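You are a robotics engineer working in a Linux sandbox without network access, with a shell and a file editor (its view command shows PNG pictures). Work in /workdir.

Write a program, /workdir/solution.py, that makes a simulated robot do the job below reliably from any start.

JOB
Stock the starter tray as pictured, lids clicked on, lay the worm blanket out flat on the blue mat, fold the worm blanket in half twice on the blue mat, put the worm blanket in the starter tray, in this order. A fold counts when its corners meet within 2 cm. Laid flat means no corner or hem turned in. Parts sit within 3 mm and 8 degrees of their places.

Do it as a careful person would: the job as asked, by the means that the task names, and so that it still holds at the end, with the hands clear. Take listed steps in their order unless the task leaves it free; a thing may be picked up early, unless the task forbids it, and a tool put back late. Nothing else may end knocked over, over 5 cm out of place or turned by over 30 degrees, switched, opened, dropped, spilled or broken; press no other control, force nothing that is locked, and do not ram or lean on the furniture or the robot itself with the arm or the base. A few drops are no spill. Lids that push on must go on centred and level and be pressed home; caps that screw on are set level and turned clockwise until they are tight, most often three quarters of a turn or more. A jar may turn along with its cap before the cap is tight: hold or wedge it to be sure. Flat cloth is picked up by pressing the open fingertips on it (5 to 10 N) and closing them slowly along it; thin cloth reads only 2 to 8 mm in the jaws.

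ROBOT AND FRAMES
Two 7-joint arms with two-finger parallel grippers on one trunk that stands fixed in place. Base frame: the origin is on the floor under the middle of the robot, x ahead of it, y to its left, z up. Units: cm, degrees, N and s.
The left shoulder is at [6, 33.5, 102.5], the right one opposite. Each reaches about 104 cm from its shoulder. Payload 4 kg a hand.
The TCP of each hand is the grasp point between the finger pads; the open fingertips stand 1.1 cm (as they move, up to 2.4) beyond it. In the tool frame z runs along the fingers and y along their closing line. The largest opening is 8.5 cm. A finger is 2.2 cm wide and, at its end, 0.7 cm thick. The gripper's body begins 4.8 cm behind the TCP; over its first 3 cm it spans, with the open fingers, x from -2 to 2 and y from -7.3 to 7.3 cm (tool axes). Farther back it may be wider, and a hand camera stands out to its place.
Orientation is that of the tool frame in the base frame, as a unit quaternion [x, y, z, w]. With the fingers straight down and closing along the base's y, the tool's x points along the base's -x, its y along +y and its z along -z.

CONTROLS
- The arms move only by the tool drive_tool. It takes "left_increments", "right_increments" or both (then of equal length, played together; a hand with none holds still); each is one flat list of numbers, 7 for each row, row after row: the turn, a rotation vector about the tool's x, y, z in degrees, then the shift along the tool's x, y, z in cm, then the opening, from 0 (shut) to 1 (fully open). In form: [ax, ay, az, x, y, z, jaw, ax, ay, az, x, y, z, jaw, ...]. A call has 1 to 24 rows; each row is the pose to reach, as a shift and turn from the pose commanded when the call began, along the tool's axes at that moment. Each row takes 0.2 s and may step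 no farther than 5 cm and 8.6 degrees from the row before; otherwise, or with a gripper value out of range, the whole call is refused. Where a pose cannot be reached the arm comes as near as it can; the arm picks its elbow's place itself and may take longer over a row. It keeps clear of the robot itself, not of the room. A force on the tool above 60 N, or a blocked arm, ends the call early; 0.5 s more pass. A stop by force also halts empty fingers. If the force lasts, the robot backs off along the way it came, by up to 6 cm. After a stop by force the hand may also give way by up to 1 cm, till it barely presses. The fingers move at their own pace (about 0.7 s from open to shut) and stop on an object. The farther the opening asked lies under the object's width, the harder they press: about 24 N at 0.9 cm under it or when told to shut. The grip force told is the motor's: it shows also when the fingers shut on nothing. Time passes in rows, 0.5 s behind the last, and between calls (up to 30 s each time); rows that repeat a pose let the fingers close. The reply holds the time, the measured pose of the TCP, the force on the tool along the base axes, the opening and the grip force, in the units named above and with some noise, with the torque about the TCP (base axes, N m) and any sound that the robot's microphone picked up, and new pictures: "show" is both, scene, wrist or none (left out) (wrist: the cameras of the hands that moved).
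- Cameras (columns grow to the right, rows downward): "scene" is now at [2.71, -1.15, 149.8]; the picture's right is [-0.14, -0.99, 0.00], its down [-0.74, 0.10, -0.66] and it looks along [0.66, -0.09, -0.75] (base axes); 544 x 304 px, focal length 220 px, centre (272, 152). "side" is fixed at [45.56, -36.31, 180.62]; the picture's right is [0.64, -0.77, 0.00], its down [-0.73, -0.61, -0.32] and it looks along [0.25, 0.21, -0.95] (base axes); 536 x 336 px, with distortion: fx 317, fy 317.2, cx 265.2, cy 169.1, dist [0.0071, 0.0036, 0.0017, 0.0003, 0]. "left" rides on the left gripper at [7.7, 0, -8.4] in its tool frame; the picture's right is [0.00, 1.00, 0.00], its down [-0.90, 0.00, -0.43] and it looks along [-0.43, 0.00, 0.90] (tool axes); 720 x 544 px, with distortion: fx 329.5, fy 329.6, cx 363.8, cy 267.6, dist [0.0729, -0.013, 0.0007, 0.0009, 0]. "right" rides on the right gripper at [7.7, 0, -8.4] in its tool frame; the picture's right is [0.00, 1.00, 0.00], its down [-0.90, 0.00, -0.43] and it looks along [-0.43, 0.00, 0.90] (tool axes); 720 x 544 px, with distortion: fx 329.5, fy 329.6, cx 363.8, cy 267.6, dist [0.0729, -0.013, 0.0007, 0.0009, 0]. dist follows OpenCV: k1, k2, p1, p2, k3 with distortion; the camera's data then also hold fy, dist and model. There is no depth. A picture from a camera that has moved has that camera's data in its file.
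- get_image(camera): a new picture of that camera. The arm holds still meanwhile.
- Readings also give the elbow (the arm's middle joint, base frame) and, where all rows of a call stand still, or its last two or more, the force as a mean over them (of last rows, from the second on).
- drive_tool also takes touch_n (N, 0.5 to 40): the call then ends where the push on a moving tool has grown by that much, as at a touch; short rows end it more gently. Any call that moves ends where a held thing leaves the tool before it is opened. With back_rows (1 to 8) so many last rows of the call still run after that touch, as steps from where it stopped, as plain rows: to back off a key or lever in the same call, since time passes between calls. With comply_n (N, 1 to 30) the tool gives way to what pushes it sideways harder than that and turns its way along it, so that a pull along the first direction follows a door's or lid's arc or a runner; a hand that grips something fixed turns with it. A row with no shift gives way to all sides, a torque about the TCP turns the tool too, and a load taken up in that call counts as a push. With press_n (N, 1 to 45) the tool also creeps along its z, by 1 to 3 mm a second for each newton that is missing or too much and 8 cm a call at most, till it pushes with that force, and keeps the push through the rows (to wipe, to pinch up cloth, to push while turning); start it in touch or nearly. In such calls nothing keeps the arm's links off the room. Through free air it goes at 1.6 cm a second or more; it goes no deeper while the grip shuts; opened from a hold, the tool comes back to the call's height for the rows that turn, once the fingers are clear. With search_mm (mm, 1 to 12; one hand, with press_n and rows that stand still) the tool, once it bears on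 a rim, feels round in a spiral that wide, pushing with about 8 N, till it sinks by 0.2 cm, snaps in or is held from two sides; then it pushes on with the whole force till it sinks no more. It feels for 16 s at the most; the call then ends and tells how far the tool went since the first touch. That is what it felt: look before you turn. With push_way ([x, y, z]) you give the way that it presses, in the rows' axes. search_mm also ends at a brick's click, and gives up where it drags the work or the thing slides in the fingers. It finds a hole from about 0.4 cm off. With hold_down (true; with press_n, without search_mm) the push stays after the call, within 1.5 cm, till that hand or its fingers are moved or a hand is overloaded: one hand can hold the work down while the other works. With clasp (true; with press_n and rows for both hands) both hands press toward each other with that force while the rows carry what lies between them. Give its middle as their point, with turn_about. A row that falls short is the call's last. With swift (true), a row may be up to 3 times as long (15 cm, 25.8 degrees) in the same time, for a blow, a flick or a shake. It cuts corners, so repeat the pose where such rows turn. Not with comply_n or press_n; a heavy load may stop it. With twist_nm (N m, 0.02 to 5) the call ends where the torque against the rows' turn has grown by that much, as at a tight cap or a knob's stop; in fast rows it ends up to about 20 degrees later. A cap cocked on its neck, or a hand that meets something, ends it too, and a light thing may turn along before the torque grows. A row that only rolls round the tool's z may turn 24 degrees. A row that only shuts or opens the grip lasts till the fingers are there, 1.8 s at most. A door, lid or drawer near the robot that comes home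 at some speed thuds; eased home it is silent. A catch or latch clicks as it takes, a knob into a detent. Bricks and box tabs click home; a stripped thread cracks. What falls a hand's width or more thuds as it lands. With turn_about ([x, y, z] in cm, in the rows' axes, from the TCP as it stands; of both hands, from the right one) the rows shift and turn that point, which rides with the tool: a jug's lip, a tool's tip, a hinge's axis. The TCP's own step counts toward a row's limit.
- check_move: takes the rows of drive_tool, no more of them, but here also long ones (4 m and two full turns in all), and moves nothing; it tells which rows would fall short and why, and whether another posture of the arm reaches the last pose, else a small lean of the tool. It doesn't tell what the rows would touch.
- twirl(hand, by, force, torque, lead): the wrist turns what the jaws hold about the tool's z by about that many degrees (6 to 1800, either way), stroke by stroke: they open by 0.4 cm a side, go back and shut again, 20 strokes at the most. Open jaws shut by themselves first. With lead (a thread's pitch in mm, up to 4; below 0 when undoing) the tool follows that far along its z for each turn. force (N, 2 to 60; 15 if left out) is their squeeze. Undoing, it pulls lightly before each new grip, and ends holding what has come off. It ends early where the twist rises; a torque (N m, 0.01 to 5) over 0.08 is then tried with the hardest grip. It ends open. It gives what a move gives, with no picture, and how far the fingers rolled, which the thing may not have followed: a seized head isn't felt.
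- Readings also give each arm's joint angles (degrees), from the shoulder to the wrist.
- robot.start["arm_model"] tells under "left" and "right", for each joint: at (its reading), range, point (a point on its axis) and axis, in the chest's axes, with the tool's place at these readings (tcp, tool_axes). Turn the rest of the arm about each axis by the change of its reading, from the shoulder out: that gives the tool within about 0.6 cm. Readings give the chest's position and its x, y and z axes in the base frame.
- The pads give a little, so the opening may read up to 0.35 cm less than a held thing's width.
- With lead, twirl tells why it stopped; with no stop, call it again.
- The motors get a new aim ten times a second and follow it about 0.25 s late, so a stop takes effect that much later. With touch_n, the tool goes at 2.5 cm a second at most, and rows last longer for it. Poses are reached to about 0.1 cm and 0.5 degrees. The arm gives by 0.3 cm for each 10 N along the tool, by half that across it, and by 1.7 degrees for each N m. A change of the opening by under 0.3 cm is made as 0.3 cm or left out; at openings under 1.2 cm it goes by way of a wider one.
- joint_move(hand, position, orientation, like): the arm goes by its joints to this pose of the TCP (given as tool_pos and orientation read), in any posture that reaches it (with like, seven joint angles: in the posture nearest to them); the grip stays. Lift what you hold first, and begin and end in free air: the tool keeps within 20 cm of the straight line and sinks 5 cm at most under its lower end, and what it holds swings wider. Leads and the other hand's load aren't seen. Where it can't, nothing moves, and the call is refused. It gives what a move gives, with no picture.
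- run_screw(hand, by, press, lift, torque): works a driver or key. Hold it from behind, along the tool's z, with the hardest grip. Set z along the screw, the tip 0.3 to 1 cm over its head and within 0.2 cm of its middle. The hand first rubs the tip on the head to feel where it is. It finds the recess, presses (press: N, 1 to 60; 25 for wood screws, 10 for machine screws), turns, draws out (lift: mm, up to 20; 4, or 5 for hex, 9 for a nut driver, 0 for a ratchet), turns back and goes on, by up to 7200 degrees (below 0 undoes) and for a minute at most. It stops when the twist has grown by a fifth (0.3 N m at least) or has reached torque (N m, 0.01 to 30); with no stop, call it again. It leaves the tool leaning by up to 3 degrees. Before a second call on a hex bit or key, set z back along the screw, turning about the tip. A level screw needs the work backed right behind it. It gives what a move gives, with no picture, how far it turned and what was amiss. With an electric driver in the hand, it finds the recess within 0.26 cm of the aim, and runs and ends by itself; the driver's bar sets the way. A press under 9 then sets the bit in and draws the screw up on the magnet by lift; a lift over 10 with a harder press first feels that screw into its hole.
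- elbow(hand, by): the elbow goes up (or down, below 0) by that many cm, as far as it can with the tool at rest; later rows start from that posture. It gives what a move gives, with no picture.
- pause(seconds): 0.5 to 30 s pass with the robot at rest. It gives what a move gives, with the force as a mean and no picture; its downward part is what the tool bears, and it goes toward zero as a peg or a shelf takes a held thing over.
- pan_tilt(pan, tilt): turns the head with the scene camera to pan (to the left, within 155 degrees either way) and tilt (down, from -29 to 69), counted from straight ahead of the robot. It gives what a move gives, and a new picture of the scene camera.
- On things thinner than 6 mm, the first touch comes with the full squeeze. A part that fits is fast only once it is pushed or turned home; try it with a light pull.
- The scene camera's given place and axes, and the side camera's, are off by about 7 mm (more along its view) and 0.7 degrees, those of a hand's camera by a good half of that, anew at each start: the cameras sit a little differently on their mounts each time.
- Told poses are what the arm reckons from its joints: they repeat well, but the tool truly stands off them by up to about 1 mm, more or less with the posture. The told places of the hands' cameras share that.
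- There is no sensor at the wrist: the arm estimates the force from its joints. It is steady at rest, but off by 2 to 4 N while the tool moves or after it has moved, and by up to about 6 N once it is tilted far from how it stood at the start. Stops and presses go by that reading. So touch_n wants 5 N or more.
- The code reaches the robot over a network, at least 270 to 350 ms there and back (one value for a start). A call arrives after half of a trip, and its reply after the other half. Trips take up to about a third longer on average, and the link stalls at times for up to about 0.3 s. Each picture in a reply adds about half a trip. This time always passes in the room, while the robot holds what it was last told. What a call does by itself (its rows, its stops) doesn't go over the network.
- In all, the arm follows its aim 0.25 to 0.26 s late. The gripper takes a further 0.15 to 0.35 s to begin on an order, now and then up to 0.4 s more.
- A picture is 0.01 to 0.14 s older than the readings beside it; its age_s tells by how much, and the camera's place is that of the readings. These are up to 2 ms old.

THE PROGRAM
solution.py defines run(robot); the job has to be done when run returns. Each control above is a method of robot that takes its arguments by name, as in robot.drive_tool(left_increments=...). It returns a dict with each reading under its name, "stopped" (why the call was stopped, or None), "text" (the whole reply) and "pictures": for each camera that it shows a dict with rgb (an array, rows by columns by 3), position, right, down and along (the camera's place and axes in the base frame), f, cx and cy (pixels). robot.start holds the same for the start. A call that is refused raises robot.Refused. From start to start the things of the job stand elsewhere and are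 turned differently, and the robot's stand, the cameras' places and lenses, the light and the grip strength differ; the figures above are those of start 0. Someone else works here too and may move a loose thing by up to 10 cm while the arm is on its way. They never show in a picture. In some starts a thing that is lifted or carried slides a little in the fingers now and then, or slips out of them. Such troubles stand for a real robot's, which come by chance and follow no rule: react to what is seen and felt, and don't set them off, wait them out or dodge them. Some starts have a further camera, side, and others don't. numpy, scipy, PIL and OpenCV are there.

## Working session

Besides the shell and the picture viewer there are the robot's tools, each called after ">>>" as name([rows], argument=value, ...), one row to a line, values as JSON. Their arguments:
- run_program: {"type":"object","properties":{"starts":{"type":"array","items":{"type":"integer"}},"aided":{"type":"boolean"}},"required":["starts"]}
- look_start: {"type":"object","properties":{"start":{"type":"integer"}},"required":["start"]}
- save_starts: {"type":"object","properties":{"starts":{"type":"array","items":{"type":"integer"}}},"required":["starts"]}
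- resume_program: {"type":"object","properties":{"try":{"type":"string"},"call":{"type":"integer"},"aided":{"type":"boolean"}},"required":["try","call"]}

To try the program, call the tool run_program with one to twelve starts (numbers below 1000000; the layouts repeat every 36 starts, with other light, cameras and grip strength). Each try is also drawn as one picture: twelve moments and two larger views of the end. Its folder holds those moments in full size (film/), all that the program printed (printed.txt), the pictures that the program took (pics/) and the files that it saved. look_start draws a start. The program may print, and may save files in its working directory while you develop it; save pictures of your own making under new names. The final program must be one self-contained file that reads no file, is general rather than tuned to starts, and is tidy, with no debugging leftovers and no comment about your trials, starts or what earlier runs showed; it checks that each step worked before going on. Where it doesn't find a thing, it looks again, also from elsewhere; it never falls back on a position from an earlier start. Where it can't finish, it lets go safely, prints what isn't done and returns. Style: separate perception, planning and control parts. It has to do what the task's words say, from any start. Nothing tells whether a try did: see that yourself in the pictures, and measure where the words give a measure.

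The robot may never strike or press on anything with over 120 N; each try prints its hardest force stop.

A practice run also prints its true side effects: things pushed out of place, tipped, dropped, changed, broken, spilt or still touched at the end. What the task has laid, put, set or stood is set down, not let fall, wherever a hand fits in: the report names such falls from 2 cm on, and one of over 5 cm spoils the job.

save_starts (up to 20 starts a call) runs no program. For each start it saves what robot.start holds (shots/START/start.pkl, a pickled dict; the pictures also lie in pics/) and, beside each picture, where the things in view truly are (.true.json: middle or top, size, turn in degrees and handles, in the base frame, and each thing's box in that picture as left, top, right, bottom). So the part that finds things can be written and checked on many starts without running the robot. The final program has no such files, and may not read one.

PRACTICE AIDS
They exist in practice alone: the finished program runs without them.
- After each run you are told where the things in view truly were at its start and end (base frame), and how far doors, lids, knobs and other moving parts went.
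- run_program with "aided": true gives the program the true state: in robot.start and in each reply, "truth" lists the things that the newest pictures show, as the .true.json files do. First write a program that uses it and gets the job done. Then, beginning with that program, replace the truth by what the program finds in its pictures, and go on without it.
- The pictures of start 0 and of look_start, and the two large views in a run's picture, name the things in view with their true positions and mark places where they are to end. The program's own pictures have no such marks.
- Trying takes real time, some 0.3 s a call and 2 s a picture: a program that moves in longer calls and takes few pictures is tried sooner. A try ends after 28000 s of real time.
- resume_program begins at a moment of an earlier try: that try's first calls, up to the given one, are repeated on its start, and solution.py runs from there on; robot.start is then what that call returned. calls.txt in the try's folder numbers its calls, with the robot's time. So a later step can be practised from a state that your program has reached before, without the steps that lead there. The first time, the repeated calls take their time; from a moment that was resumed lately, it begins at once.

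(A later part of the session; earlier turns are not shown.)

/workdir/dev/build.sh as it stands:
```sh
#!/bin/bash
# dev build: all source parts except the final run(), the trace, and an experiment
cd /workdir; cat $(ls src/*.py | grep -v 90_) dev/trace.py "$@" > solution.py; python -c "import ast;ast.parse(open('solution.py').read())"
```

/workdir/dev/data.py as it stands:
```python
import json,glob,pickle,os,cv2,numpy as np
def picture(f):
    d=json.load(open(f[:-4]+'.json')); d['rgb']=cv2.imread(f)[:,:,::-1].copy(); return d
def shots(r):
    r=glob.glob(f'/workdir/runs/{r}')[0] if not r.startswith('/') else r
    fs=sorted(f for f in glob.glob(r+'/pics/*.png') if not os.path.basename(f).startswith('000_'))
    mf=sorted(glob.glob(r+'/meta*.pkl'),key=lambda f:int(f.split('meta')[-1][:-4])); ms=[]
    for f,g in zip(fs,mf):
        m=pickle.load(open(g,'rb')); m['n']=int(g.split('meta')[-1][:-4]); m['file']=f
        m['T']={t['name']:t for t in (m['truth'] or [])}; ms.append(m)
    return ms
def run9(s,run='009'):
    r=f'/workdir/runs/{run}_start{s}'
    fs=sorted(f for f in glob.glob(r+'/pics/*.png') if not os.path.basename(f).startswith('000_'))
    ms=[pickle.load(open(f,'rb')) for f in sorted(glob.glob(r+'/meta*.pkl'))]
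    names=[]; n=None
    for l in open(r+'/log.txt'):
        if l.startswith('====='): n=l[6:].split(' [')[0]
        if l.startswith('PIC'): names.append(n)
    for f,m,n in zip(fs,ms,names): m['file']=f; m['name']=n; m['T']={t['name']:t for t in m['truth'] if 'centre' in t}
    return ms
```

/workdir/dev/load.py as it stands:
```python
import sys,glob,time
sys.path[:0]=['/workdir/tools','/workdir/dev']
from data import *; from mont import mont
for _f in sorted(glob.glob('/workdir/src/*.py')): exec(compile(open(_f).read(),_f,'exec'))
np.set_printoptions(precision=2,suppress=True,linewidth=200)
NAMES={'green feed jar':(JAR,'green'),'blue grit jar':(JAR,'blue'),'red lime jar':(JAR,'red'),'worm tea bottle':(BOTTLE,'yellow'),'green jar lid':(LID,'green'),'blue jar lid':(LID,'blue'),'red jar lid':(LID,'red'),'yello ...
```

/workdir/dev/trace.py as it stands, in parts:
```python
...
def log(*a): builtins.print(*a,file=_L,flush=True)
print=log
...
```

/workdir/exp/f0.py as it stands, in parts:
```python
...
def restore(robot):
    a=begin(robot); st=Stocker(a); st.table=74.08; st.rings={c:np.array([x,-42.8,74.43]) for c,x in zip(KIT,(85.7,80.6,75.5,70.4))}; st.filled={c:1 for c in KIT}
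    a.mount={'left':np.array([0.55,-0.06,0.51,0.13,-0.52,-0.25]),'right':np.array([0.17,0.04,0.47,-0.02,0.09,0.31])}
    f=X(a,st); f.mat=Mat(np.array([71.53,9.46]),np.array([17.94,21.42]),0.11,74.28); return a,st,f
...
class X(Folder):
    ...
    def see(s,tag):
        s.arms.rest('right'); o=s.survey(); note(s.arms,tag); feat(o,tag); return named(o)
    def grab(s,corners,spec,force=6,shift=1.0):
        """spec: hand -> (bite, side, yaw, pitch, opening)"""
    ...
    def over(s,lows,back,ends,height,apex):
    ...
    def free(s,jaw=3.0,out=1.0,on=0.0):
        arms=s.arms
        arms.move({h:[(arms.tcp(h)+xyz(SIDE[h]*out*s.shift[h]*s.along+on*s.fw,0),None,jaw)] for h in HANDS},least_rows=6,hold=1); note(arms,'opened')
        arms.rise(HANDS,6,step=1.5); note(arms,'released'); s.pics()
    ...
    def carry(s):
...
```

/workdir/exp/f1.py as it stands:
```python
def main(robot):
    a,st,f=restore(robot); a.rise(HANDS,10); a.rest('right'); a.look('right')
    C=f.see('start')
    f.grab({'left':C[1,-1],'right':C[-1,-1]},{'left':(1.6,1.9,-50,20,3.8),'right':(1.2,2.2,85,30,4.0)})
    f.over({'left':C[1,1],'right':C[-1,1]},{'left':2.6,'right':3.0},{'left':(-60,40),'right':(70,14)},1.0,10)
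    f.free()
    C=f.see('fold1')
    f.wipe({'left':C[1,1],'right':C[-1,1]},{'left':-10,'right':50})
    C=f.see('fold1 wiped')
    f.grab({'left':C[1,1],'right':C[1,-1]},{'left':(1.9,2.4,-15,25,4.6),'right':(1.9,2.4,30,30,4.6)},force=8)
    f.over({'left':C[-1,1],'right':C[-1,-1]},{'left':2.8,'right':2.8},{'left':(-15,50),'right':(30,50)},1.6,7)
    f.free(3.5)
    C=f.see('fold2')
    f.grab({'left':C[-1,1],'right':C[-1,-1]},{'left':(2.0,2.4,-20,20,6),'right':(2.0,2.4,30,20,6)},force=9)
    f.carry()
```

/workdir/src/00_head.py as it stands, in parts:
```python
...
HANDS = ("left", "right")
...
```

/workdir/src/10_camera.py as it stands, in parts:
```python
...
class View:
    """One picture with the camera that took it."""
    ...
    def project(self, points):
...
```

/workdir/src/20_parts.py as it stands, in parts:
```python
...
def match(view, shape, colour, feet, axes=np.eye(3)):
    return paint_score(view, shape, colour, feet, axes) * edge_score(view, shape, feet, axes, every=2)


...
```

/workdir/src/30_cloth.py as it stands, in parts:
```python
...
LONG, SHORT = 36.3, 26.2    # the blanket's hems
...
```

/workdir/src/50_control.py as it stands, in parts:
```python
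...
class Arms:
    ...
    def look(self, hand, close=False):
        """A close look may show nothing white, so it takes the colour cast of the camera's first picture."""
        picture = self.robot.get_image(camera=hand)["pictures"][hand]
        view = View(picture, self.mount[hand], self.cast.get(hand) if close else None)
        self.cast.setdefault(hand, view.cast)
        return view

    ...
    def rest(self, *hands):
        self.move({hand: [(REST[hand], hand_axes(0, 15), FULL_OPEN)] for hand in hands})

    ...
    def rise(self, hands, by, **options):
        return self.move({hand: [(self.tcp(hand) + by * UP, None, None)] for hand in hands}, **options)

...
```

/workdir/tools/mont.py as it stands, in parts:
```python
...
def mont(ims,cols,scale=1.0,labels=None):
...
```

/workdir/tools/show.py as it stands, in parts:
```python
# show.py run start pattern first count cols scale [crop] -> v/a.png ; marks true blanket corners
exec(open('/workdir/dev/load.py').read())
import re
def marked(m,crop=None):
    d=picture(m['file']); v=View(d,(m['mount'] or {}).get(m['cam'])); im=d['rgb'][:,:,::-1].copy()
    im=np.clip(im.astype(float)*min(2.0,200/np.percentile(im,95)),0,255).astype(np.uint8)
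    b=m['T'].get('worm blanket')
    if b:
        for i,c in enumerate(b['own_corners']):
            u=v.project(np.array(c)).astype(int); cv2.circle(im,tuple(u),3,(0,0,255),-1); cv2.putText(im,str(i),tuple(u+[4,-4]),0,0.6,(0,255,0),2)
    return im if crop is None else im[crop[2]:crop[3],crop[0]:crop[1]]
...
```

```bash
cd /workdir && grep -E "^(SEP|TXT)" -A0 runs/015_start0/log.txt | cut -c1-400; tail -5 runs/015_start0/log.txt | cut -c1-500
```

```text
SEP far 0 0 20 [5.0, 5.0] [(0, 20), (8, 41)]
SEP far 0 0 35 [6.0, 6.0] [(0, 35), (5, 43)]
SEP far 0 0 50 [9.0, 9.0] [(0, 50), (0, 50)]
SEP far -15 30 20 [5.0, 5.0] [(-15, 20), (30, 36)]
SEP far -15 30 35 [5.0, 5.0] [(-15, 35), (30, 36)]
SEP far -15 30 50 [5.0, 5.0] [(-15, 50), (30, 50)]
SEP far -30 45 20 [5.0, 5.0] [(-30, 20), (44, 36)]
SEP far -30 45 35 [5.0, 5.0] [(-30, 35), (44, 36)]
SEP far -30 45 50 [5.0, 5.0] [(-30, 50), (45, 50)]
SEP far -45 45 20 [5.0, 5.0] [(-45, 20), (44, 36)]
SEP far -45 45 35 [5.0, 5.0] [(-45, 35), (44, 36)]
SEP far -45 45 50 [5.0, 5.0] [(-45, 50), (45, 50)]
SEP far -45 60 20 [5.0, 5.0] [(-45, 20), (56, 39)]
SEP far -45 60 35 [5.0, 5.0] [(-45, 35), (58, 40)]
SEP far -45 60 50 [5.0, 5.0] [(-45, 50), (60, 50)]
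--
SEP near 0 0 20 [8.0, 10.0] [(0, 20), (0, 20)]
SEP near 0 0 35 [8.0, 8.0] [(0, 35), (0, 35)]
SEP near 0 0 50 [7.0, 9.0] [(0, 50), (0, 50)]
SEP near -15 30 20 [5.0, 5.0] [(-15, 20), (30, 20)]
SEP near -15 30 35 [5.0, 5.0] [(-15, 35), (30, 35)]
SEP near -15 30 50 [5.0, 5.0] [(-15, 50), (30, 50)]
SEP near -30 45 20 [5.0, 5.0] [(-30, 20), (45, 20)]
SEP near -30 45 35 [5.0, 5.0] [(-30, 35), (45, 35)]
SEP near -30 45 50 [5.0, 5.0] [(-30, 50), (45, 50)]
SEP near -45 45 20 [5.0, 5.0] [(-45, 20), (45, 20)]
SEP near -45 45 35 [5.0, 5.0] [(-45, 35), (45, 35)]
SEP near -45 45 50 [5.0, 5.0] [(-45, 50), (45, 50)]
SEP near -45 60 20 [5.0, 5.0] [(-45, 20), (60, 20)]
SEP near -45 60 35 [5.0, 5.0] [(-45, 35), (60, 35)]
SEP near -45 60 50 [5.0, 5.0] [(-45, 50), (60, 50)]
--
SEP tray 0 0 20 [5.0, 5.0] [(-19, 52), (0, 20)]
SEP tray 0 0 35 [5.0, 5.0] [(-15, 55), (0, 35)]
SEP tray 0 0 50 [5.0, 5.0] [(-9, 60), (0, 50)]
SEP tray -15 30 20 [5.0, 5.0] [(-24, 50), (30, 20)]
SEP tray -15 30 35 [5.0, 5.0] [(-21, 51), (30, 35)]
SEP tray -15 30 50 [5.0, 5.0] [(-17, 53), (30, 50)]
SEP tray -30 45 20 [5.0, 5.0] [(-33, 48), (45, 20)]
SEP tray -30 45 35 [5.0, 5.0] [(-33, 48), (45, 35)]
SEP tray -30 45 50 [5.0, 5.0] [(-30, 50), (45, 50)]
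SEP tray -45 45 20 [5.0, 5.0] [(-43, 48), (45, 20)]
SEP tray -45 45 35 [5.0, 5.0] [(-43, 48), (45, 35)]
SEP tray -45 45 50 [5.0, 5.0] [(-45, 50), (45, 50)]
SEP tray -45 60 20 [5.0, 5.0] [(-43, 48), (58, 23)]
SEP tray -45 60 35 [5.0, 5.0] [(-43, 48), (60, 35)]
SEP tray -45 60 50 [5.0, 5.0] [(-45, 50), (60, 50)]
TXT every row is in reach
SEP tray -45 45 50 [5.0, 5.0] [(-45, 50), (45, 50)]
SEP tray -45 60 20 [5.0, 5.0] [(-43, 48), (58, 23)]
SEP tray -45 60 35 [5.0, 5.0] [(-43, 48), (60, 35)]
SEP tray -45 60 50 [5.0, 5.0] [(-45, 50), (60, 50)]
TXT every row is in reach
```

```bash
cd /workdir && grep -hE "CHECK" runs/014_start*/log.txt | sed -E 's/^[0-9]+ CHECK //' | cut -c1-330 | grep -v "every row" | sort | uniq -c | sort -rn | head -12; echo; grep -hE "fold" runs/014_start1/log.txt runs/014_start5/log.txt | grep -E "CHECK|TEXT|STOP" | sed -E 's/ \| B.*//' | cut -c1-520; grep -h "SHORT" runs/014_start[15]/log.txt | tail -5
```

```text
      3 can_move:905<fold<main left hand would fall short: row 2 (row 2: the arm would meet the other arm; short by 1.6 cm and 0.0 degrees; another posture of the arm reaches the last pose)
      3 can_move:905<fold<main left hand would fall short: row 2 (row 2: the arm would meet the other arm; short by 1.2 cm and 0.0 degrees; another posture of the arm reaches the last pose)
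      1 can_move:905<improve<main right hand would fall short: row 1, 2 (row 1: the arm would meet the other arm; short by 1.7 cm and 2.0 degrees; no clear posture reaches the last pose from here; it does with the tool turned by [10.0
      1 can_move:905<improve<main right hand would fall short: row 1 (row 1: the arm would meet the other arm; short by 4.9 cm and 10.0 degrees; no clear posture reaches the last pose from here; it does with the tool turned by [13.0, 
      1 can_move:905<improve<main left hand would fall short: row 2 (row 2: the arm would meet the other arm; short by 9.0 cm and 0.0 degrees; another posture of the arm reaches the last pose) / right hand would fall short: row 1, 2 (ro
      1 can_move:905<improve<main left hand would fall short: row 2 (row 2: the arm would meet the other arm; short by 8.0 cm and 0.0 degrees; another posture of the arm reaches the last pose) / right hand would fall short: row 1, 2 (ro
      1 can_move:905<improve<main left hand would fall short: row 1 (row 1: the arm would meet the other arm; short by 1.8 cm and 6.0 degrees; another posture of the arm reaches the last pose) / right hand would fall short: row 1 (row 1
      1 can_move:905<fold<main left hand would fall short: row 3, 4 (row 3: the arm would meet the other arm; short by 9.1 cm and 12.0 degrees; another posture of the arm reaches the last pose)
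      1 can_move:905<fold<main left hand would fall short: row 2, 3, 4 (row 2: the arm would meet the other arm; short by 4.0 cm and 6.0 degrees; another posture of the arm reaches the last pose)
      1 can_move:905<fold<main left hand would fall short: row 1, 2, 3 (row 1: the arm would meet the other arm; short by 5.5 cm and 0.0 degrees; no clear posture reaches the last pose from here; it does with the tool turned by [2.
      1 can_move:905<fold<main left hand would fall short: row 1, 2 (row 1: the arm would meet the other arm; short by 4.5 cm and 2.0 degrees; no clear posture reaches the last pose from here; it does with the tool turned by [-4.0,
      1 can_move:905<fold<main left hand would fall short: row 1 (row 1: the arm would meet the other arm; short by 2.4 cm and 2.0 degrees; no clear posture reaches the last pose from here; it does with the tool turned by [-10.0, -

318 CHECK can_move:905<fold<main every row is in reach
326 CHECK can_move:905<fold<main every row is in reach
345 CHECK can_move:905<fold<main every row is in reach
353 CHECK can_move:905<fold<main left hand would fall short: row 2 (row 2: the arm would meet the other arm; short by 1.6 cm and 0.0 degrees; another posture of the arm reaches the last pose)
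354 CHECK can_move:905<fold<main left hand would fall short: row 2 (row 2: the arm would meet the other arm; short by 1.6 cm and 0.0 degrees; another posture of the arm reaches the last pose)
355 CHECK can_move:905<fold<main left hand would fall short: row 2 (row 2: the arm would meet the other arm; short by 1.6 cm and 0.0 degrees; another posture of the arm reaches the last pose)
356 t760/2139 fold:1440<main<run  l[68.35 28.59 87.77] F[ 1 -4 -2] w0.26 g5 r[65.97 14.31 87.91] F[-2  4  1] w0.26 g7  TEXT left hand out of reach, approached as far as the arm can: row 8 (row 8: the arm would meet the other arm; short by 1.3 cm and 0.0 degrees) 
265 CHECK can_move:905<fold<main every row is in reach
273 CHECK can_move:905<fold<main every row is in reach
292 CHECK can_move:905<fold<main every row is in reach
300 CHECK can_move:905<fold<main left hand would fall short: row 1 (row 1: the arm would meet the other arm; short by 2.4 cm and 2.0 degrees; no clear posture reaches the last pose from here; it does with the tool turned by [-10.0, -
301 CHECK can_move:905<fold<main left hand would fall short: row 1, 2 (row 1: the arm would meet the other arm; short by 4.5 cm and 2.0 degrees; no clear posture reaches the last pose from here; it does with the tool turned by [-4.0,
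302 CHECK can_move:905<fold<main left hand would fall short: row 1, 2, 3 (row 1: the arm would meet the other arm; short by 5.5 cm and 0.0 degrees; no clear posture reaches the last pose from here; it does with the tool turned by [2.
303 t657/1559 fold:1440<main<run  l[72.26 26.62 83.24] F[ 1 -5 -1] w0.24 g7 r[72.03 12.36 84.8 ] F[3 5 0] w0.24 g29  TEXT left hand out of reach, approached as far as the arm can: row 5 (row 5: the arm would meet the other arm; short by 2.0 cm and 0.0 degrees) 
   SHORT right 13.3 [39.5, 63.2, -17.2, 37.4, 33.2, 68.2, -56.6]
   SHORT right 0.7 [-11.5, 66.3, -9.5, 45.5, 7.1, 45.5, 5.8]
   SHORT right 0.7 [-11.2, 62.8, -9.6, 41.1, 6.6, 53.8, 6.0]
   SHORT left 18.9 [10.1, 53.7, -7.1, 65.4, 28.5, 55.4, -78.6]
   SHORT right 20.2 [36.8, 68.3, -22.2, 36.4, 48.3, 62.8, -65.0]
```

```bash
cd /workdir && ls runs/014_start1/film | head -20; python - <<'E'
import cv2,glob
fs=sorted(glob.glob('/workdir/runs/014_start1/film/*.png'))
for f in fs[:3]: print(f,cv2.imread(f).shape)
E
```

```text
00_0s.png
01_29s.png
02_68s.png
03_98s.png
04_140s.png
05_184s.png
06_263s.png
07_331s.png
08_457s.png
09_573s.png
10_754s.png
11_834s.png
/workdir/runs/014_start1/film/00_0s.png (400, 640, 3)
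/workdir/runs/014_start1/film/01_29s.png (400, 640, 3)
/workdir/runs/014_start1/film/02_68s.png (400, 640, 3)
```

```bash
cd /workdir && python - <<'E'
import cv2,glob,numpy as np
ims=[cv2.imread(f) for f in ['runs/014_start1/film/00_0s.png','runs/014_start1/film/10_754s.png','runs/014_start1/film/09_573s.png','runs/014_start5/film/'+sorted(__import__('os').listdir('runs/014_start5/film'))[10]]]
cv2.imwrite('v/a.png',cv2.resize(np.vstack([np.hstack(ims[:2]),np.hstack(ims[2:])]),None,fx=1.1,fy=1.1))
E
```

```text
(no output)
```

View /workdir/v/a.png

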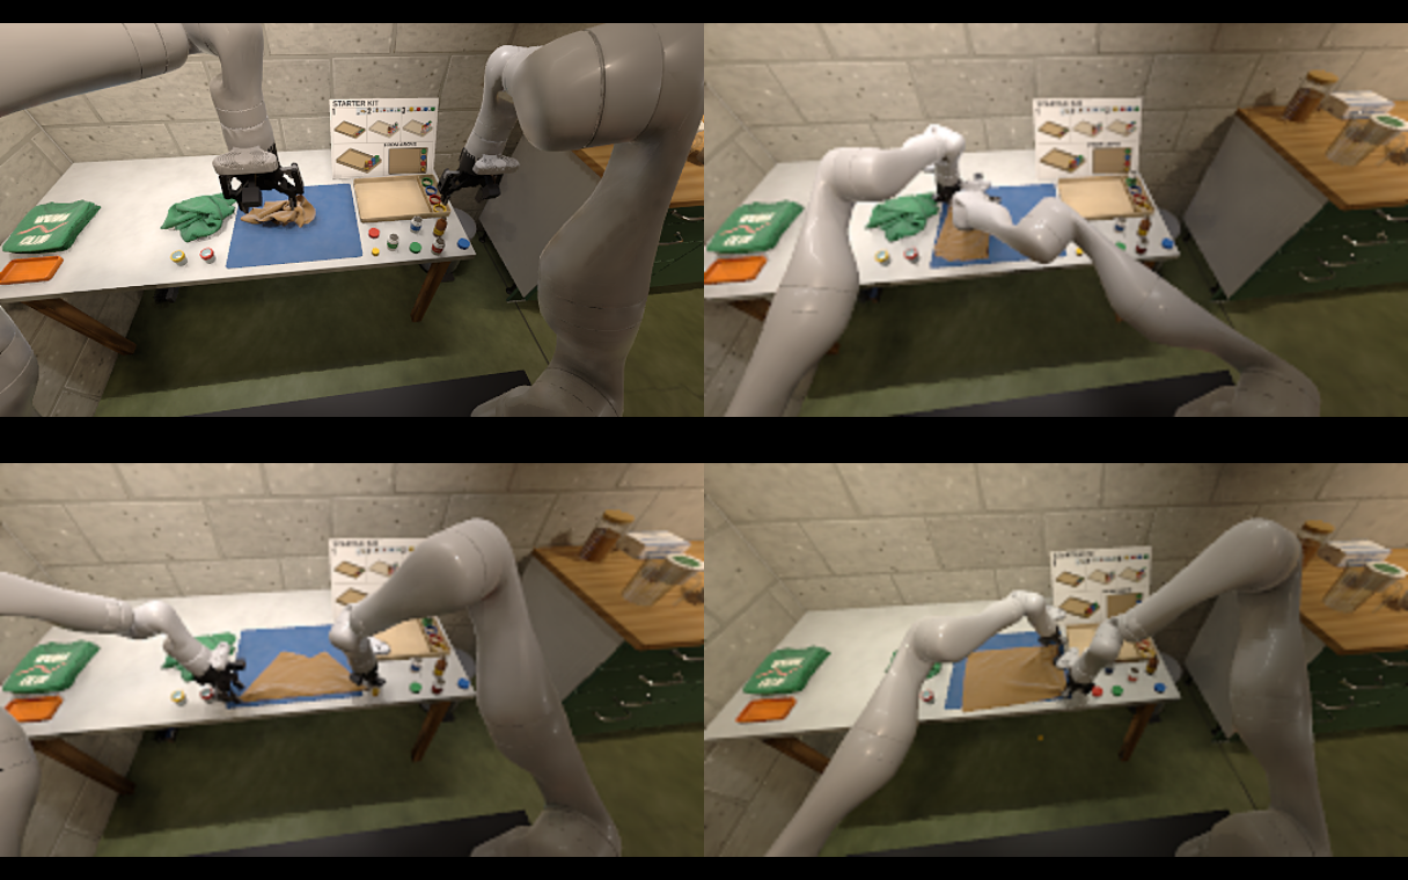

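```bash
cd /workdir
sed -i "s/{'left':(1.9,2.4,-15,25,4.6),'right':(1.9,2.4,30,30,4.6)},force=8)/{'left':(1.9,1.9,-15,25,4.4),'right':(1.9,1.9,30,30,4.4)},force=8,shift=0.8)/; s/{'left':(2.0,2.4,-20,20,6),'right':(2.0,2.4,30,20,6)},force=9)/{'left':(2.0,1.6,-20,25,6),'right':(2.0,1.6,30,25,6)},force=9,shift=0.65)/" exp/f1.py && dev/build.sh exp/f0.py exp/f1.py && sed -n 249,253p runs/014_start0/calls.txt
```

```text
249 517.7 s drive_tool
250 525.1 s drive_tool
251 526.7 s drive_tool
252 528.7 s drive_tool
253 530.9 s drive_tool
```

>>> resume_program(try="runs/014_start0", call=251, aided=true)

```text
start 0: the program ran to its end; ended at 655 s after 82 calls; force stops 0; side effects: none; picture: runs/016_start0/film.png
truly, at the start (base frame, cm): green feed jar middle [62.9, -15.8, 76.7], turned -85.0 degrees; blue grit jar middle [63.0, -23.9, 76.7], turned -110.0 degrees; red lime jar middle [62.4, -34.8, 76.7], turned -53.0 degrees; worm tea bottle middle [55.7, -34.5, 78.2], turned 18.0 degrees; green jar lid middle [56.0, -26.8, 74.7], turned -94.0 degrees; blue jar lid middle [58.3, -41.3, 74.7], turned -87.0 degrees; red jar lid middle [56.0, -19.4, 74.7], turned -64.0 degrees; yellow bottle cap middle [57.1, -13.7, 74.8], turned -80.0 degrees; worm blanket middle [67.0, 6.8, 76.3], its own corners [[65.1, 10.3, 74.3], [60.9, -3.6, 75.1], [66.4, 13.2, 79.0], [67.2, 19.8, 74.3]], 23% lying open; blue mat top [71.5, 9.5, 74.2], turned -90.0 degrees; starter tray top [78.0, -26.3, 74.4], turned -90.0 degrees; red bug viewer middle [57.5, 36.0, 76.0], turned -90.0 degrees; yellow bug viewer middle [57.5, 44.5, 76.0], turned -90.0 degrees; green t-shirt middle [76.2, 41.9, 76.6], its own corners (two of the hem, then the upper outer ends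) [[78.0, 41.1, 74.1], [74.6, 47.0, 74.1], [72.4, 50.6, 74.5], [82.8, 34.6, 74.1]], the middle of its top edge [76.2, 53.4, 74.1], 23% lying open; starter tray middle [78.0, -29.5, 75.5], turned -90.0 degrees
truly, at the end (base frame, cm): green feed jar middle [85.8, -42.8, 77.1], turned -70.0 degrees; blue grit jar middle [63.0, -23.9, 76.7], turned -110.0 degrees; red lime jar middle [62.4, -34.8, 76.7], turned -53.0 degrees; worm tea bottle middle [55.7, -34.5, 78.2], turned 18.0 degrees; green jar lid middle [56.0, -26.8, 74.7], turned -94.0 degrees; blue jar lid middle [58.3, -41.3, 74.7], turned -87.0 degrees; red jar lid middle [56.0, -19.4, 74.7], turned -64.0 degrees; yellow bottle cap middle [57.1, -13.7, 74.8], turned -80.0 degrees; worm blanket middle [77.7, -25.5, 75.8], its own corners [[72.1, -16.8, 75.8], [74.2, -20.0, 75.1], [74.9, -18.1, 79.1], [75.6, -18.6, 78.4]], 19% lying open; blue mat top [71.5, 9.5, 74.2], turned -90.0 degrees; starter tray top [78.1, -26.3, 74.4], turned -90.0 degrees; starter tray middle [78.1, -29.5, 75.5], turned -90.0 degrees; red bug viewer middle [57.5, 36.0, 76.0], turned -90.0 degrees; yellow bug viewer middle [57.5, 44.5, 76.0], turned -90.0 degrees; starter kit leaflet middle [103.4, -29.5, 87.3], turned -90.0 degrees; green t-shirt middle [76.2, 41.9, 76.6], its own corners (two of the hem, then the upper outer ends) [[78.0, 41.1, 74.1], [74.6, 47.0, 74.1], [72.4, 50.6, 74.5], [82.8, 34.6, 74.1]], the middle of its top edge [76.2, 53.4, 74.1], 23% lying open
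```

```bash
cd /workdir; cat > tools/fl.py <<'E'
import sys,re
for l in open(f'/workdir/runs/{sys.argv[1]}/log.txt'):
    if re.match('TRUE|toes|FEAT|CAN False|tip|Trace|   SHORT|NOTE',l) or (len(sys.argv)>2 and re.search(sys.argv[2],l)) or 'STOP' in l:
        l=l.replace('np.float64','').replace('array','').replace("'",''); l=re.sub(r' \| B.*','',l)
        l=re.sub(r'\s+',' ',l); l=l.replace(', ',' ').replace('] [','|').replace('[[','[').replace(']]',']').replace('TRUE ','').replace('(','').replace(')','').replace('[ ','[').replace(' ]',']')
        print(l[:200])
E
python tools/fl.py 016_start0 'grab:.*g(rab)?.*press_n'; ls runs/016_start0/pics | wc -l;  ls runs/016_start0/meta* | wc -l
```

```text
start [54.3 27.7 74.7|55.4 -8.3 74.3|80.7 -9.8 74.7|79.5 27.4 74.7] open 0.92 top 76.0 dist [36.0 25.3 37.2 25.2 45.9 43.1] 
FEAT start cover 0.98 {-1 1: [54.4 27.3] -1 -1: [54.7 -8.5] 1 -1: [80.5 -9.6] 1 1: [79.5 27.2]} flaw [4.4 1.4 1.2 2.2] 
tip left [80.54 -9.61|80.41 -9.48] 
tip right [54.71 -8.48|54.79 -8.55] 
pinched [54.4 27.8 74.5|58.8 -7.2 74.9|78.7 -9.8 75.9|79.8 27.1 74.3] open 0.86 top 76.0 dist [35.3 20.1 37.0 25.4 44.8 40.2] 
toes {left: [77.39 -7.78 74.57] -50 right: [58.78 -7.4  74.75] 85} 
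over [54.6 27.9 75.0|58.2 24.6 75.4|77.1 23.9 78.2|79.8 27.1 74.3] open 0.45 top 78.2 dist [4.9 19.1 5.7 25.2 23.1 21.8] 
toes {left: [76.67 24.62 75.28] -60 right: [58.11 24.33 75.26] 70} low {left: [79.48 27.24] right: [54.39 27.32]} 
opened [54.5 27.9 74.8|57.1 24.1 76.0|78.8 22.9 77.7|79.8 27.1 74.3] open 0.45 top 77.7 dist [4.8 21.8 5.5 25.3 25.0 23.0] 
released [54.5 27.8 74.8|57.7 25.0 76.9|79.2 26.7 75.4|79.8 27.1 74.3] open 0.46 top 78.1 dist [4.7 21.6 1.3 25.3 24.7 22.4] 
fold1 [54.5 27.8 74.8|57.7 25.0 76.9|79.2 26.7 75.4|79.8 27.1 74.3] open 0.46 top 78.1 dist [4.7 21.6 1.3 25.3 24.7 22.4] 
FEAT fold1 cover 0.47 {-1 1: [54.5 27.5] -1 -1: [55.2 9.4] 1 -1: [80.9 8.4] 1 1: [79.6 26.7]} flaw [3.6 1.3 2.1 2.2] 
pressed [54.5 27.8 74.9|57.4 24.2 75.9|79.2 26.7 75.4|79.8 27.1 74.3] open 0.46 top 77.8 dist [4.7 21.9 1.3 25.3 24.7 22.6] 
wiped [54.5 27.9 74.5|57.6 25.2 76.6|79.2 26.7 75.4|79.8 27.1 74.3] open 0.46 top 77.8 dist [4.6 21.7 1.3 25.3 24.7 22.4] 
fold1 wiped [54.5 27.9 74.5|57.6 25.2 76.6|79.2 26.7 75.4|79.8 27.1 74.3] open 0.46 top 77.8 dist [4.6 21.7 1.3 25.3 24.7 22.4] 
FEAT fold1 wiped cover 0.48 {-1 1: [54.6 27.6] -1 -1: [55.0 9.5] 1 -1: [80.9 8.4] 1 1: [79.5 26.8]} flaw [4.2 0.8 1.8 2.0] 
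tip left [79.5 26.83|79.61 26.83] 
tip right [80.92 8.37|81.07 8.26] 
pinched [54.6 27.9 74.7|58.0 25.1 76.6|78.7 23.3 74.8|79.1 24.2 74.3] open 0.44 top 77.6 dist [4.8 20.9 1.1 24.8 24.5 21.2] 
toes {left: [78.1  23.26 74.47] -15 right: [78.98 11.65 74.31] 30} 
over [54.6 27.9 74.6|56.4 24.0 74.7|57.9 24.4 76.5|58.6 24.9 75.8] open 0.2 top 78.2 dist [4.3 2.4 1.1 5.1 5.2 2.6] 
toes {left: [57.47 24.27 75.94] -15 right: [57.81 12.69 75.62] 30} low {left: [54.64 27.59] right: [54.99 9.45]} 
opened [54.6 27.9 74.7|56.6 24.1 75.1|58.5 26.5 76.3|58.4 25.8 75.7] open 0.21 top 77.8 dist [4.3 3.3 0.9 4.5 4.4 2.5] 
released [54.6 27.9 74.7|56.5 24.1 75.2|58.6 26.3 76.4|58.3 25.7 75.7] open 0.21 top 77.8 dist [4.3 3.3 1.0 4.4 4.6 2.5] 
fold2 [54.6 27.9 74.7|56.5 24.1 75.2|58.6 26.3 76.4|58.3 25.7 75.7] open 0.21 top 77.8 dist [4.3 3.3 1.0 4.4 4.6 2.5] 
FEAT fold2 cover 0.22 {-1 1: [54.8 27.7] -1 -1: [54.9 9.5] 1 -1: [65.6 9.0] 1 1: [66.5 26.6]} flaw [1.5 2.1 1.4 3.8] 
tip left [54.79 27.74|54.49 27.86] 
tip right [54.93 9.5 |54.87 9.42] 
pinched [55.0 25.6 76.5|57.3 24.1 74.8|58.4 24.4 79.0|59.3 23.8 78.2] open 0.17 top 79.0 dist [3.2 4.4 1.3 5.0 4.4 4.0] 
toes {left: [56.77 24.59 74.65] -20 right: [56.96 13.09 74.45] 30} 
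hanging [83.8 -18.4 93.1|86.2 -20.2 92.9|85.4 -19.1 97.1|86.5 -19.8 96.9] open 0.15 top 97.1 dist [3.0 4.4 1.3 4.9 4.4 4.0] 
in tray [71.7 -18.7 76.8|74.0 -20.2 75.5|74.8 -19.8 79.9|75.6 -20.2 79.1] open 0.16 top 79.9 dist [3.0 4.5 1.2 4.8 4.5 3.9] 
opened [72.0 -16.9 76.1|74.2 -20.0 75.1|74.8 -18.2 79.2|75.5 -18.7 78.5] open 0.19 top 79.6 dist [3.9 4.5 1.1 4.6 4.4 3.9] 
released [72.1 -16.8 75.8|74.2 -20.0 75.1|74.9 -18.1 79.1|75.6 -18.6 78.4] open 0.19 top 79.6 dist [3.9 4.5 1.1 4.7 4.5 3.8] 
END [72.1 -16.8 75.8|74.2 -20.0 75.1|74.9 -18.1 79.1|75.6 -18.6 78.4] open 0.19 top 79.6 dist [3.9 4.5 1.1 4.7 4.5 3.8] 
64
32
```

```bash
cd /workdir && cat > tools/sp.py <<'E'
# sp.py RUN_startS indices cols scale [crop] -> v/a.png: the pictures a resumed try took itself, true corners marked
exec(open('/workdir/dev/load.py').read())
import os
r='/workdir/runs/'+sys.argv[1]; mf=sorted(glob.glob(r+'/meta*.pkl'),key=lambda f:int(f.split('meta')[-1][:-4]))
fs=sorted(f for f in glob.glob(r+'/pics/*.png') if not os.path.basename(f).startswith('000_'))[-len(mf):]
idx=eval(f'list(range(len(mf)))[{sys.argv[2]}]') if ':' in sys.argv[2] else [int(i) for i in sys.argv[2].split(',')]
crop=[int(x) for x in sys.argv[5].split(',')] if len(sys.argv)>5 else None
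ims=[];lab=[]
for i in idx:
    m=pickle.load(open(mf[i],'rb')); d=picture(fs[i]); v=View(d,m['mount'][m['cam']]); im=d['rgb'][:,:,::-1].copy()
    im=np.clip(im.astype(float)*min(1.6,230/np.percentile(im,95)),0,255).astype(np.uint8)
    for t in m['truth'] or []:
        if t['name']=='worm blanket':
            for j,c in enumerate(t['own_corners']):
                u=v.project(np.array(c)).astype(int); cv2.circle(im,tuple(u),3,(0,0,255),-1); cv2.putText(im,str(j),tuple(u+[4,-4]),0,0.6,(0,255,0),2)
    ims.append(im if crop is None else im[crop[2]:crop[3],crop[0]:crop[1]]); lab.append(f"{i} {m['cam'][0]} {'<'.join(w.split(':')[0] for w in m['who'].split('<')[:2])}")
cv2.imwrite('v/a.png',mont(ims,int(sys.argv[3]),float(sys.argv[4]),lab))
E
python tools/sp.py 016_start0 1,4,5,6,7,8,9,10,13,16,17,18,19,20,21,22 4 0.72 110,610,0,420
```

```text
(no output)
```

View /workdir/v/a.png

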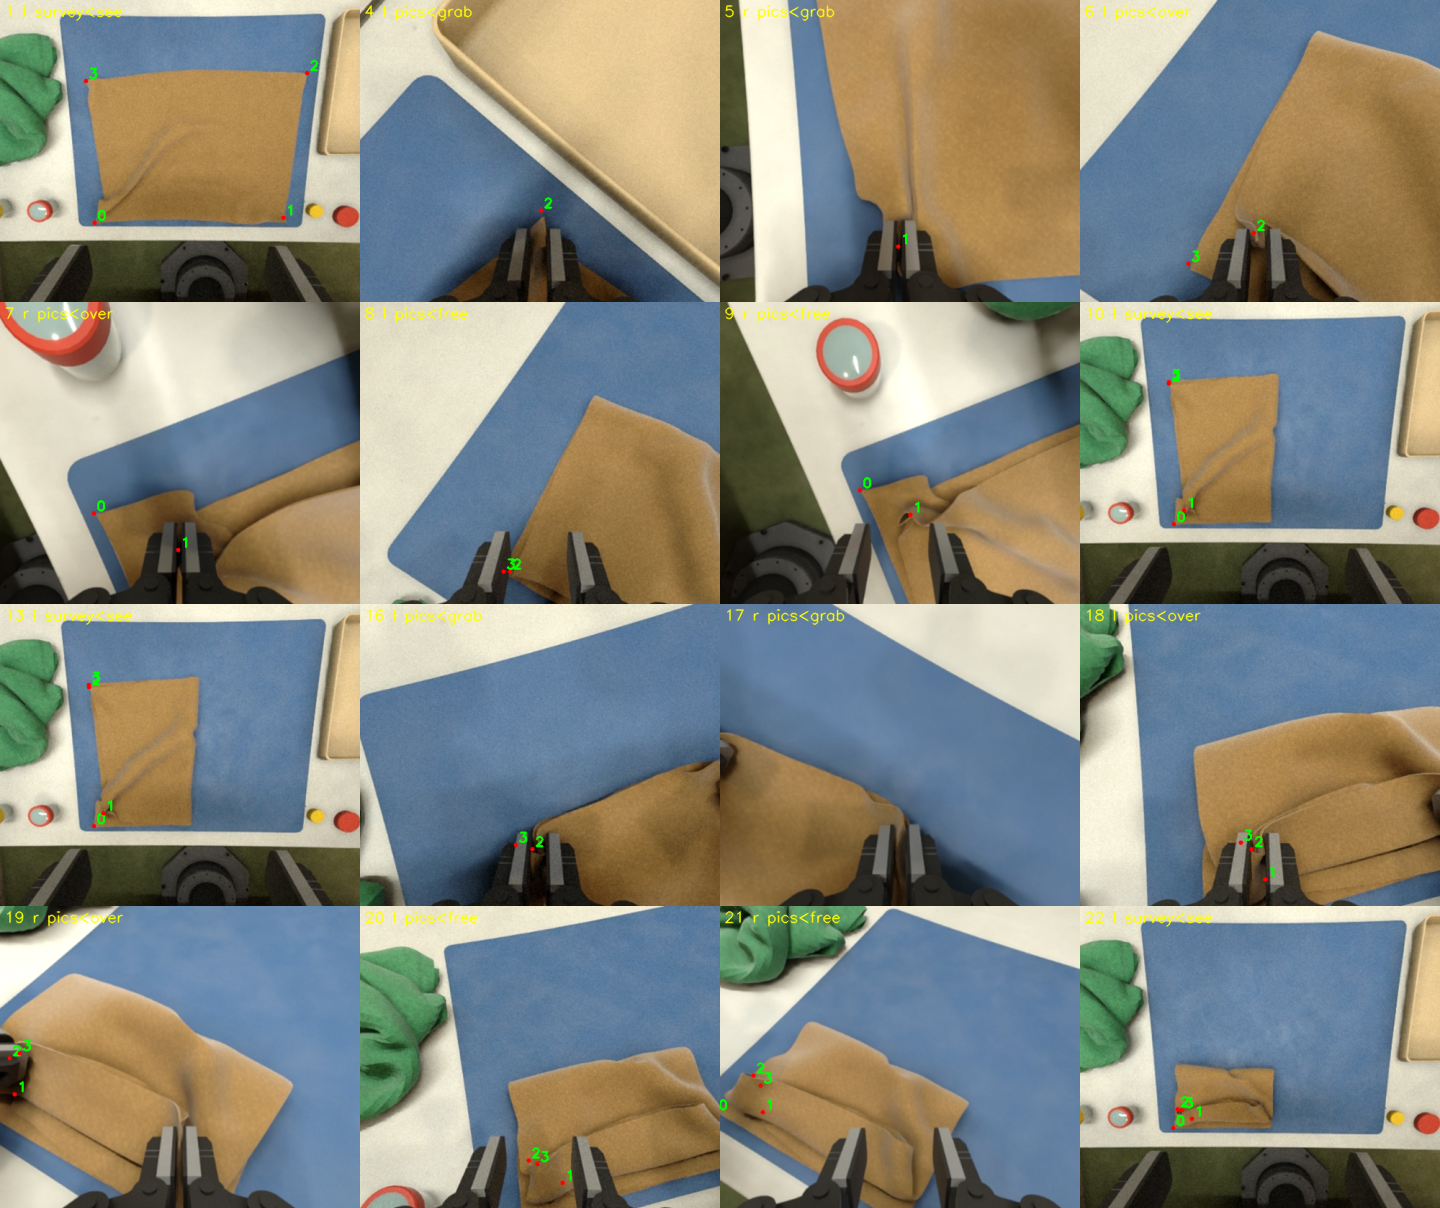

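```bash
cd /workdir
grep -E "^[0-9]+ t.* (wipe|grab)" runs/016_start0/log.txt | sed -E 's/ \| B.*//' | cut -c1-230 | sed -n 1,22p
cat > exp/f1.py <<'E'
def main(robot):
    a,st,f=restore(robot); a.rise(HANDS,10); a.rest('right'); a.look('right')
    C=f.see('start')
    f.grab({'left':C[1,-1],'right':C[-1,-1]},{'left':(1.6,1.9,-50,20,3.8),'right':(0.2,0.2,45,-4,3.8)})
    f.over({'left':C[1,1],'right':C[-1,1]},{'left':2.1,'right':3.8},{'left':(-55,35),'right':(45,14)},1.0,10)
    f.free()
    C=f.see('fold1')
    f.grab({'left':C[1,1],'right':C[1,-1]},{'left':(1.8,1.8,45,20,4.2),'right':(1.0,1.3,35,42,3.4)},force=7,shift=0.8)
    f.over({'left':C[-1,1],'right':C[-1,-1]},{'left':2.3,'right':2.0},{'left':(25,35),'right':(35,58)},1.6,7)
    f.free(3.5)
    C=f.see('fold2')
    f.grab({'left':C[-1,1],'right':C[-1,-1]},{'left':(1.0,1.0,-45,10,5.5),'right':(1.0,1.0,45,10,5.5)},force=8,shift=0.6)
    f.carry()
E
dev/build.sh exp/f0.py exp/f1.py
```

```text
8 t539/20 grab:1417<main<run  l[78.75 -7.79 81.86] F[0 3 3] w3.84 g0 r[56.91 -7.54 81.7 ] F[2 1 0] w3.99 g0   
11 t542/27 grab:1421<main<run  l[78.49 -7.74 77.34] F[-2  1  2] w3.84 g0 r[57.04 -7.63 77.29] F[ 1 -1  0] w3.99 g0   
12 t543/31 grab:1421<main<run {'press_n': 6} l[78.44 -7.74 76.91] F[-1  2  3] w3.84 g0 r[57.05 -7.6  76.94] F[1 0 1] w3.99 g0   
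13 t546/42 grab:1424<main<run {'press_n': 6} l[77.45 -7.67 76.9 ] F[3 3 6] w0.84 g21 r[58.61 -7.56 76.98] F[-4  1  6] w0.8 g5   
14 t548/51 grab:1425<main<run  l[77.3  -7.67 77.21] F[1 2 3] w0.84 g20 r[58.76 -7.64 77.38] F[ 1  0 -1] w0.23 g23   
29 t573/129 wipe:1445<main<run  l[77.78 24.79 78.19] F[0 2 1] w0.0 g19 r[56.44 25.62 78.09] F[1 0 1] w0.0 g18   
30 t575/135 wipe:1445<main<run {'press_n': 4} l[77.76 24.79 77.86] F[0 2 2] w0.0 g20 r[56.43 25.53 77.4 ] F[1 1 0] w0.0 g18   
31 t576/143 wipe:1447<main<run {'press_n': 3} l[78.59 25.61 77.72] F[0 1 2] w0.0 g20 r[55.63 26.45 77.06] F[2 0 0] w0.0 g17   
32 t578/149 wipe:1448<main<run  l[78.55 25.55 85.76] F[-1  2  1] w0.0 g19 r[55.59 26.43 85.07] F[1 1 0] w0.0 g18   
39 t589/169 grab:1417<main<run  l[77.76 24.71 81.66] F[-1  2  1] w4.41 g0 r[78.78 10.13 81.84] F[1 2 1] w4.41 g0   
42 t592/177 grab:1421<main<run  l[78.01 24.75 77.32] F[-2  1  2] w4.41 g0 r[78.88 10.02 77.27] F[1 0 0] w4.41 g0   
43 t594/182 grab:1421<main<run {'press_n': 8} l[78.04 24.74 76.79] F[-1  2  4] w4.41 g0 r[78.96 10.   76.7 ] F[-1 -1  5] w4.43 g1   
44 t596/195 grab:1424<main<run {'press_n': 8} l[78.18 23.47 76.98] F[-2  4  8] w0.84 g20 r[78.82 11.61 76.91] F[-4  1  8] w0.63 g4   
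45 t598/202 grab:1425<main<run  l[78.08 23.27 77.11] F[0 2 1] w0.76 g18 r[78.78 11.52 76.94] F[0 3 3] w0.61 g2   
60 t620/273 grab:1417<main<run  l[57.02 26.02 81.49] F[0 3 0] w6.01 g0 r[57.12 11.2  81.33] F[1 3 0] w6.01 g0   
63 t623/283 grab:1421<main<run  l[56.75 26.32 77.14] F[-1  3  1] w6.01 g0 r[57.06 11.19 77.09] F[ 1  2 -2] w6.01 g0   
64 t625/289 grab:1421<main<run {'press_n': 9} l[56.8  26.3  76.55] F[-1  4  5] w6.05 g1 r[57.04 11.42 76.38] F[-2  1  7] w6.11 g2   
65 t628/307 grab:1424<main<run {'press_n': 9} l[56.7  24.59 77.01] F[-3  2 10] w1.01 g24 r[56.82 13.27 77.  ] F[-2  3 11] w1.05 g16   
66 t630/321 grab:1425<main<run  l[56.75 24.61 77.29] F[-1  0  1] w0.97 g23 r[56.94 13.06 77.09] F[1 5 3] w0.76 g22   
```

>>> resume_program(try="runs/014_start0", call=251, aided=true)

```text
start 0: the program ran to its end; ended at 642 s after 72 calls; force stops 0; side effects: none; picture: runs/017_start0/film.png
truly, at the start (base frame, cm): green feed jar middle [62.9, -15.8, 76.7], turned -85.0 degrees; blue grit jar middle [63.0, -23.9, 76.7], turned -110.0 degrees; red lime jar middle [62.4, -34.8, 76.7], turned -53.0 degrees; worm tea bottle middle [55.7, -34.5, 78.2], turned 18.0 degrees; green jar lid middle [56.0, -26.8, 74.7], turned -94.0 degrees; blue jar lid middle [58.3, -41.3, 74.7], turned -87.0 degrees; red jar lid middle [56.0, -19.4, 74.7], turned -64.0 degrees; yellow bottle cap middle [57.1, -13.7, 74.8], turned -80.0 degrees; worm blanket middle [67.0, 6.8, 76.3], its own corners [[65.1, 10.3, 74.3], [60.9, -3.6, 75.1], [66.4, 13.2, 79.0], [67.2, 19.8, 74.3]], 23% lying open; blue mat top [71.5, 9.5, 74.2], turned -90.0 degrees; starter tray top [78.0, -26.3, 74.4], turned -90.0 degrees; red bug viewer middle [57.5, 36.0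, 76.0], turned -90.0 degrees; yellow bug viewer middle [57.5, 44.5, 76.0], turned -90.0 degrees; green t-shirt middle [76.2, 41.9, 76.6], its own corners (two of the hem, then the upper outer ends) [[78.0, 41.1, 74.1], [74.6, 47.0, 74.1], [72.4, 50.6, 74.5], [82.8, 34.6, 74.1]], the middle of its top edge [76.2, 53.4, 74.1], 23% lying open; starter tray middle [78.0, -29.5, 75.5], turned -90.0 degrees
truly, at the end (base frame, cm): green feed jar middle [85.8, -42.8, 77.1], turned -70.0 degrees; blue grit jar middle [63.0, -23.9, 76.7], turned -110.0 degrees; red lime jar middle [62.4, -34.8, 76.7], turned -53.0 degrees; worm tea bottle middle [55.7, -34.5, 78.2], turned 18.0 degrees; green jar lid middle [56.0, -26.8, 74.7], turned -94.0 degrees; blue jar lid middle [58.3, -41.3, 74.7], turned -87.0 degrees; red jar lid middle [56.0, -19.4, 74.7], turned -64.0 degrees; yellow bottle cap middle [57.1, -13.7, 74.8], turned -80.0 degrees; worm blanket middle [79.4, -26.5, 75.8], its own corners [[75.2, -17.4, 74.7], [76.5, -23.3, 74.6], [74.1, -16.2, 74.5], [85.5, -31.1, 74.6]], 20% lying open; blue mat top [71.5, 9.5, 74.2], turned -90.0 degrees; starter tray top [78.1, -26.3, 74.4], turned -90.0 degrees; starter tray middle [78.1, -29.5, 75.5], turned -90.0 degrees; red bug viewer middle [57.5, 36.0, 76.0], turned -90.0 degrees; yellow bug viewer middle [57.5, 44.5, 76.0], turned -90.0 degrees; starter kit leaflet middle [103.4, -29.5, 87.3], turned -90.0 degrees; green t-shirt middle [76.2, 41.9, 76.6], its own corners (two of the hem, then the upper outer ends) [[78.0, 41.1, 74.1], [74.6, 47.0, 74.1], [72.4, 50.6, 74.5], [82.8, 34.6, 74.1]], the middle of its top edge [76.2, 53.4, 74.1], 23% lying open
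```

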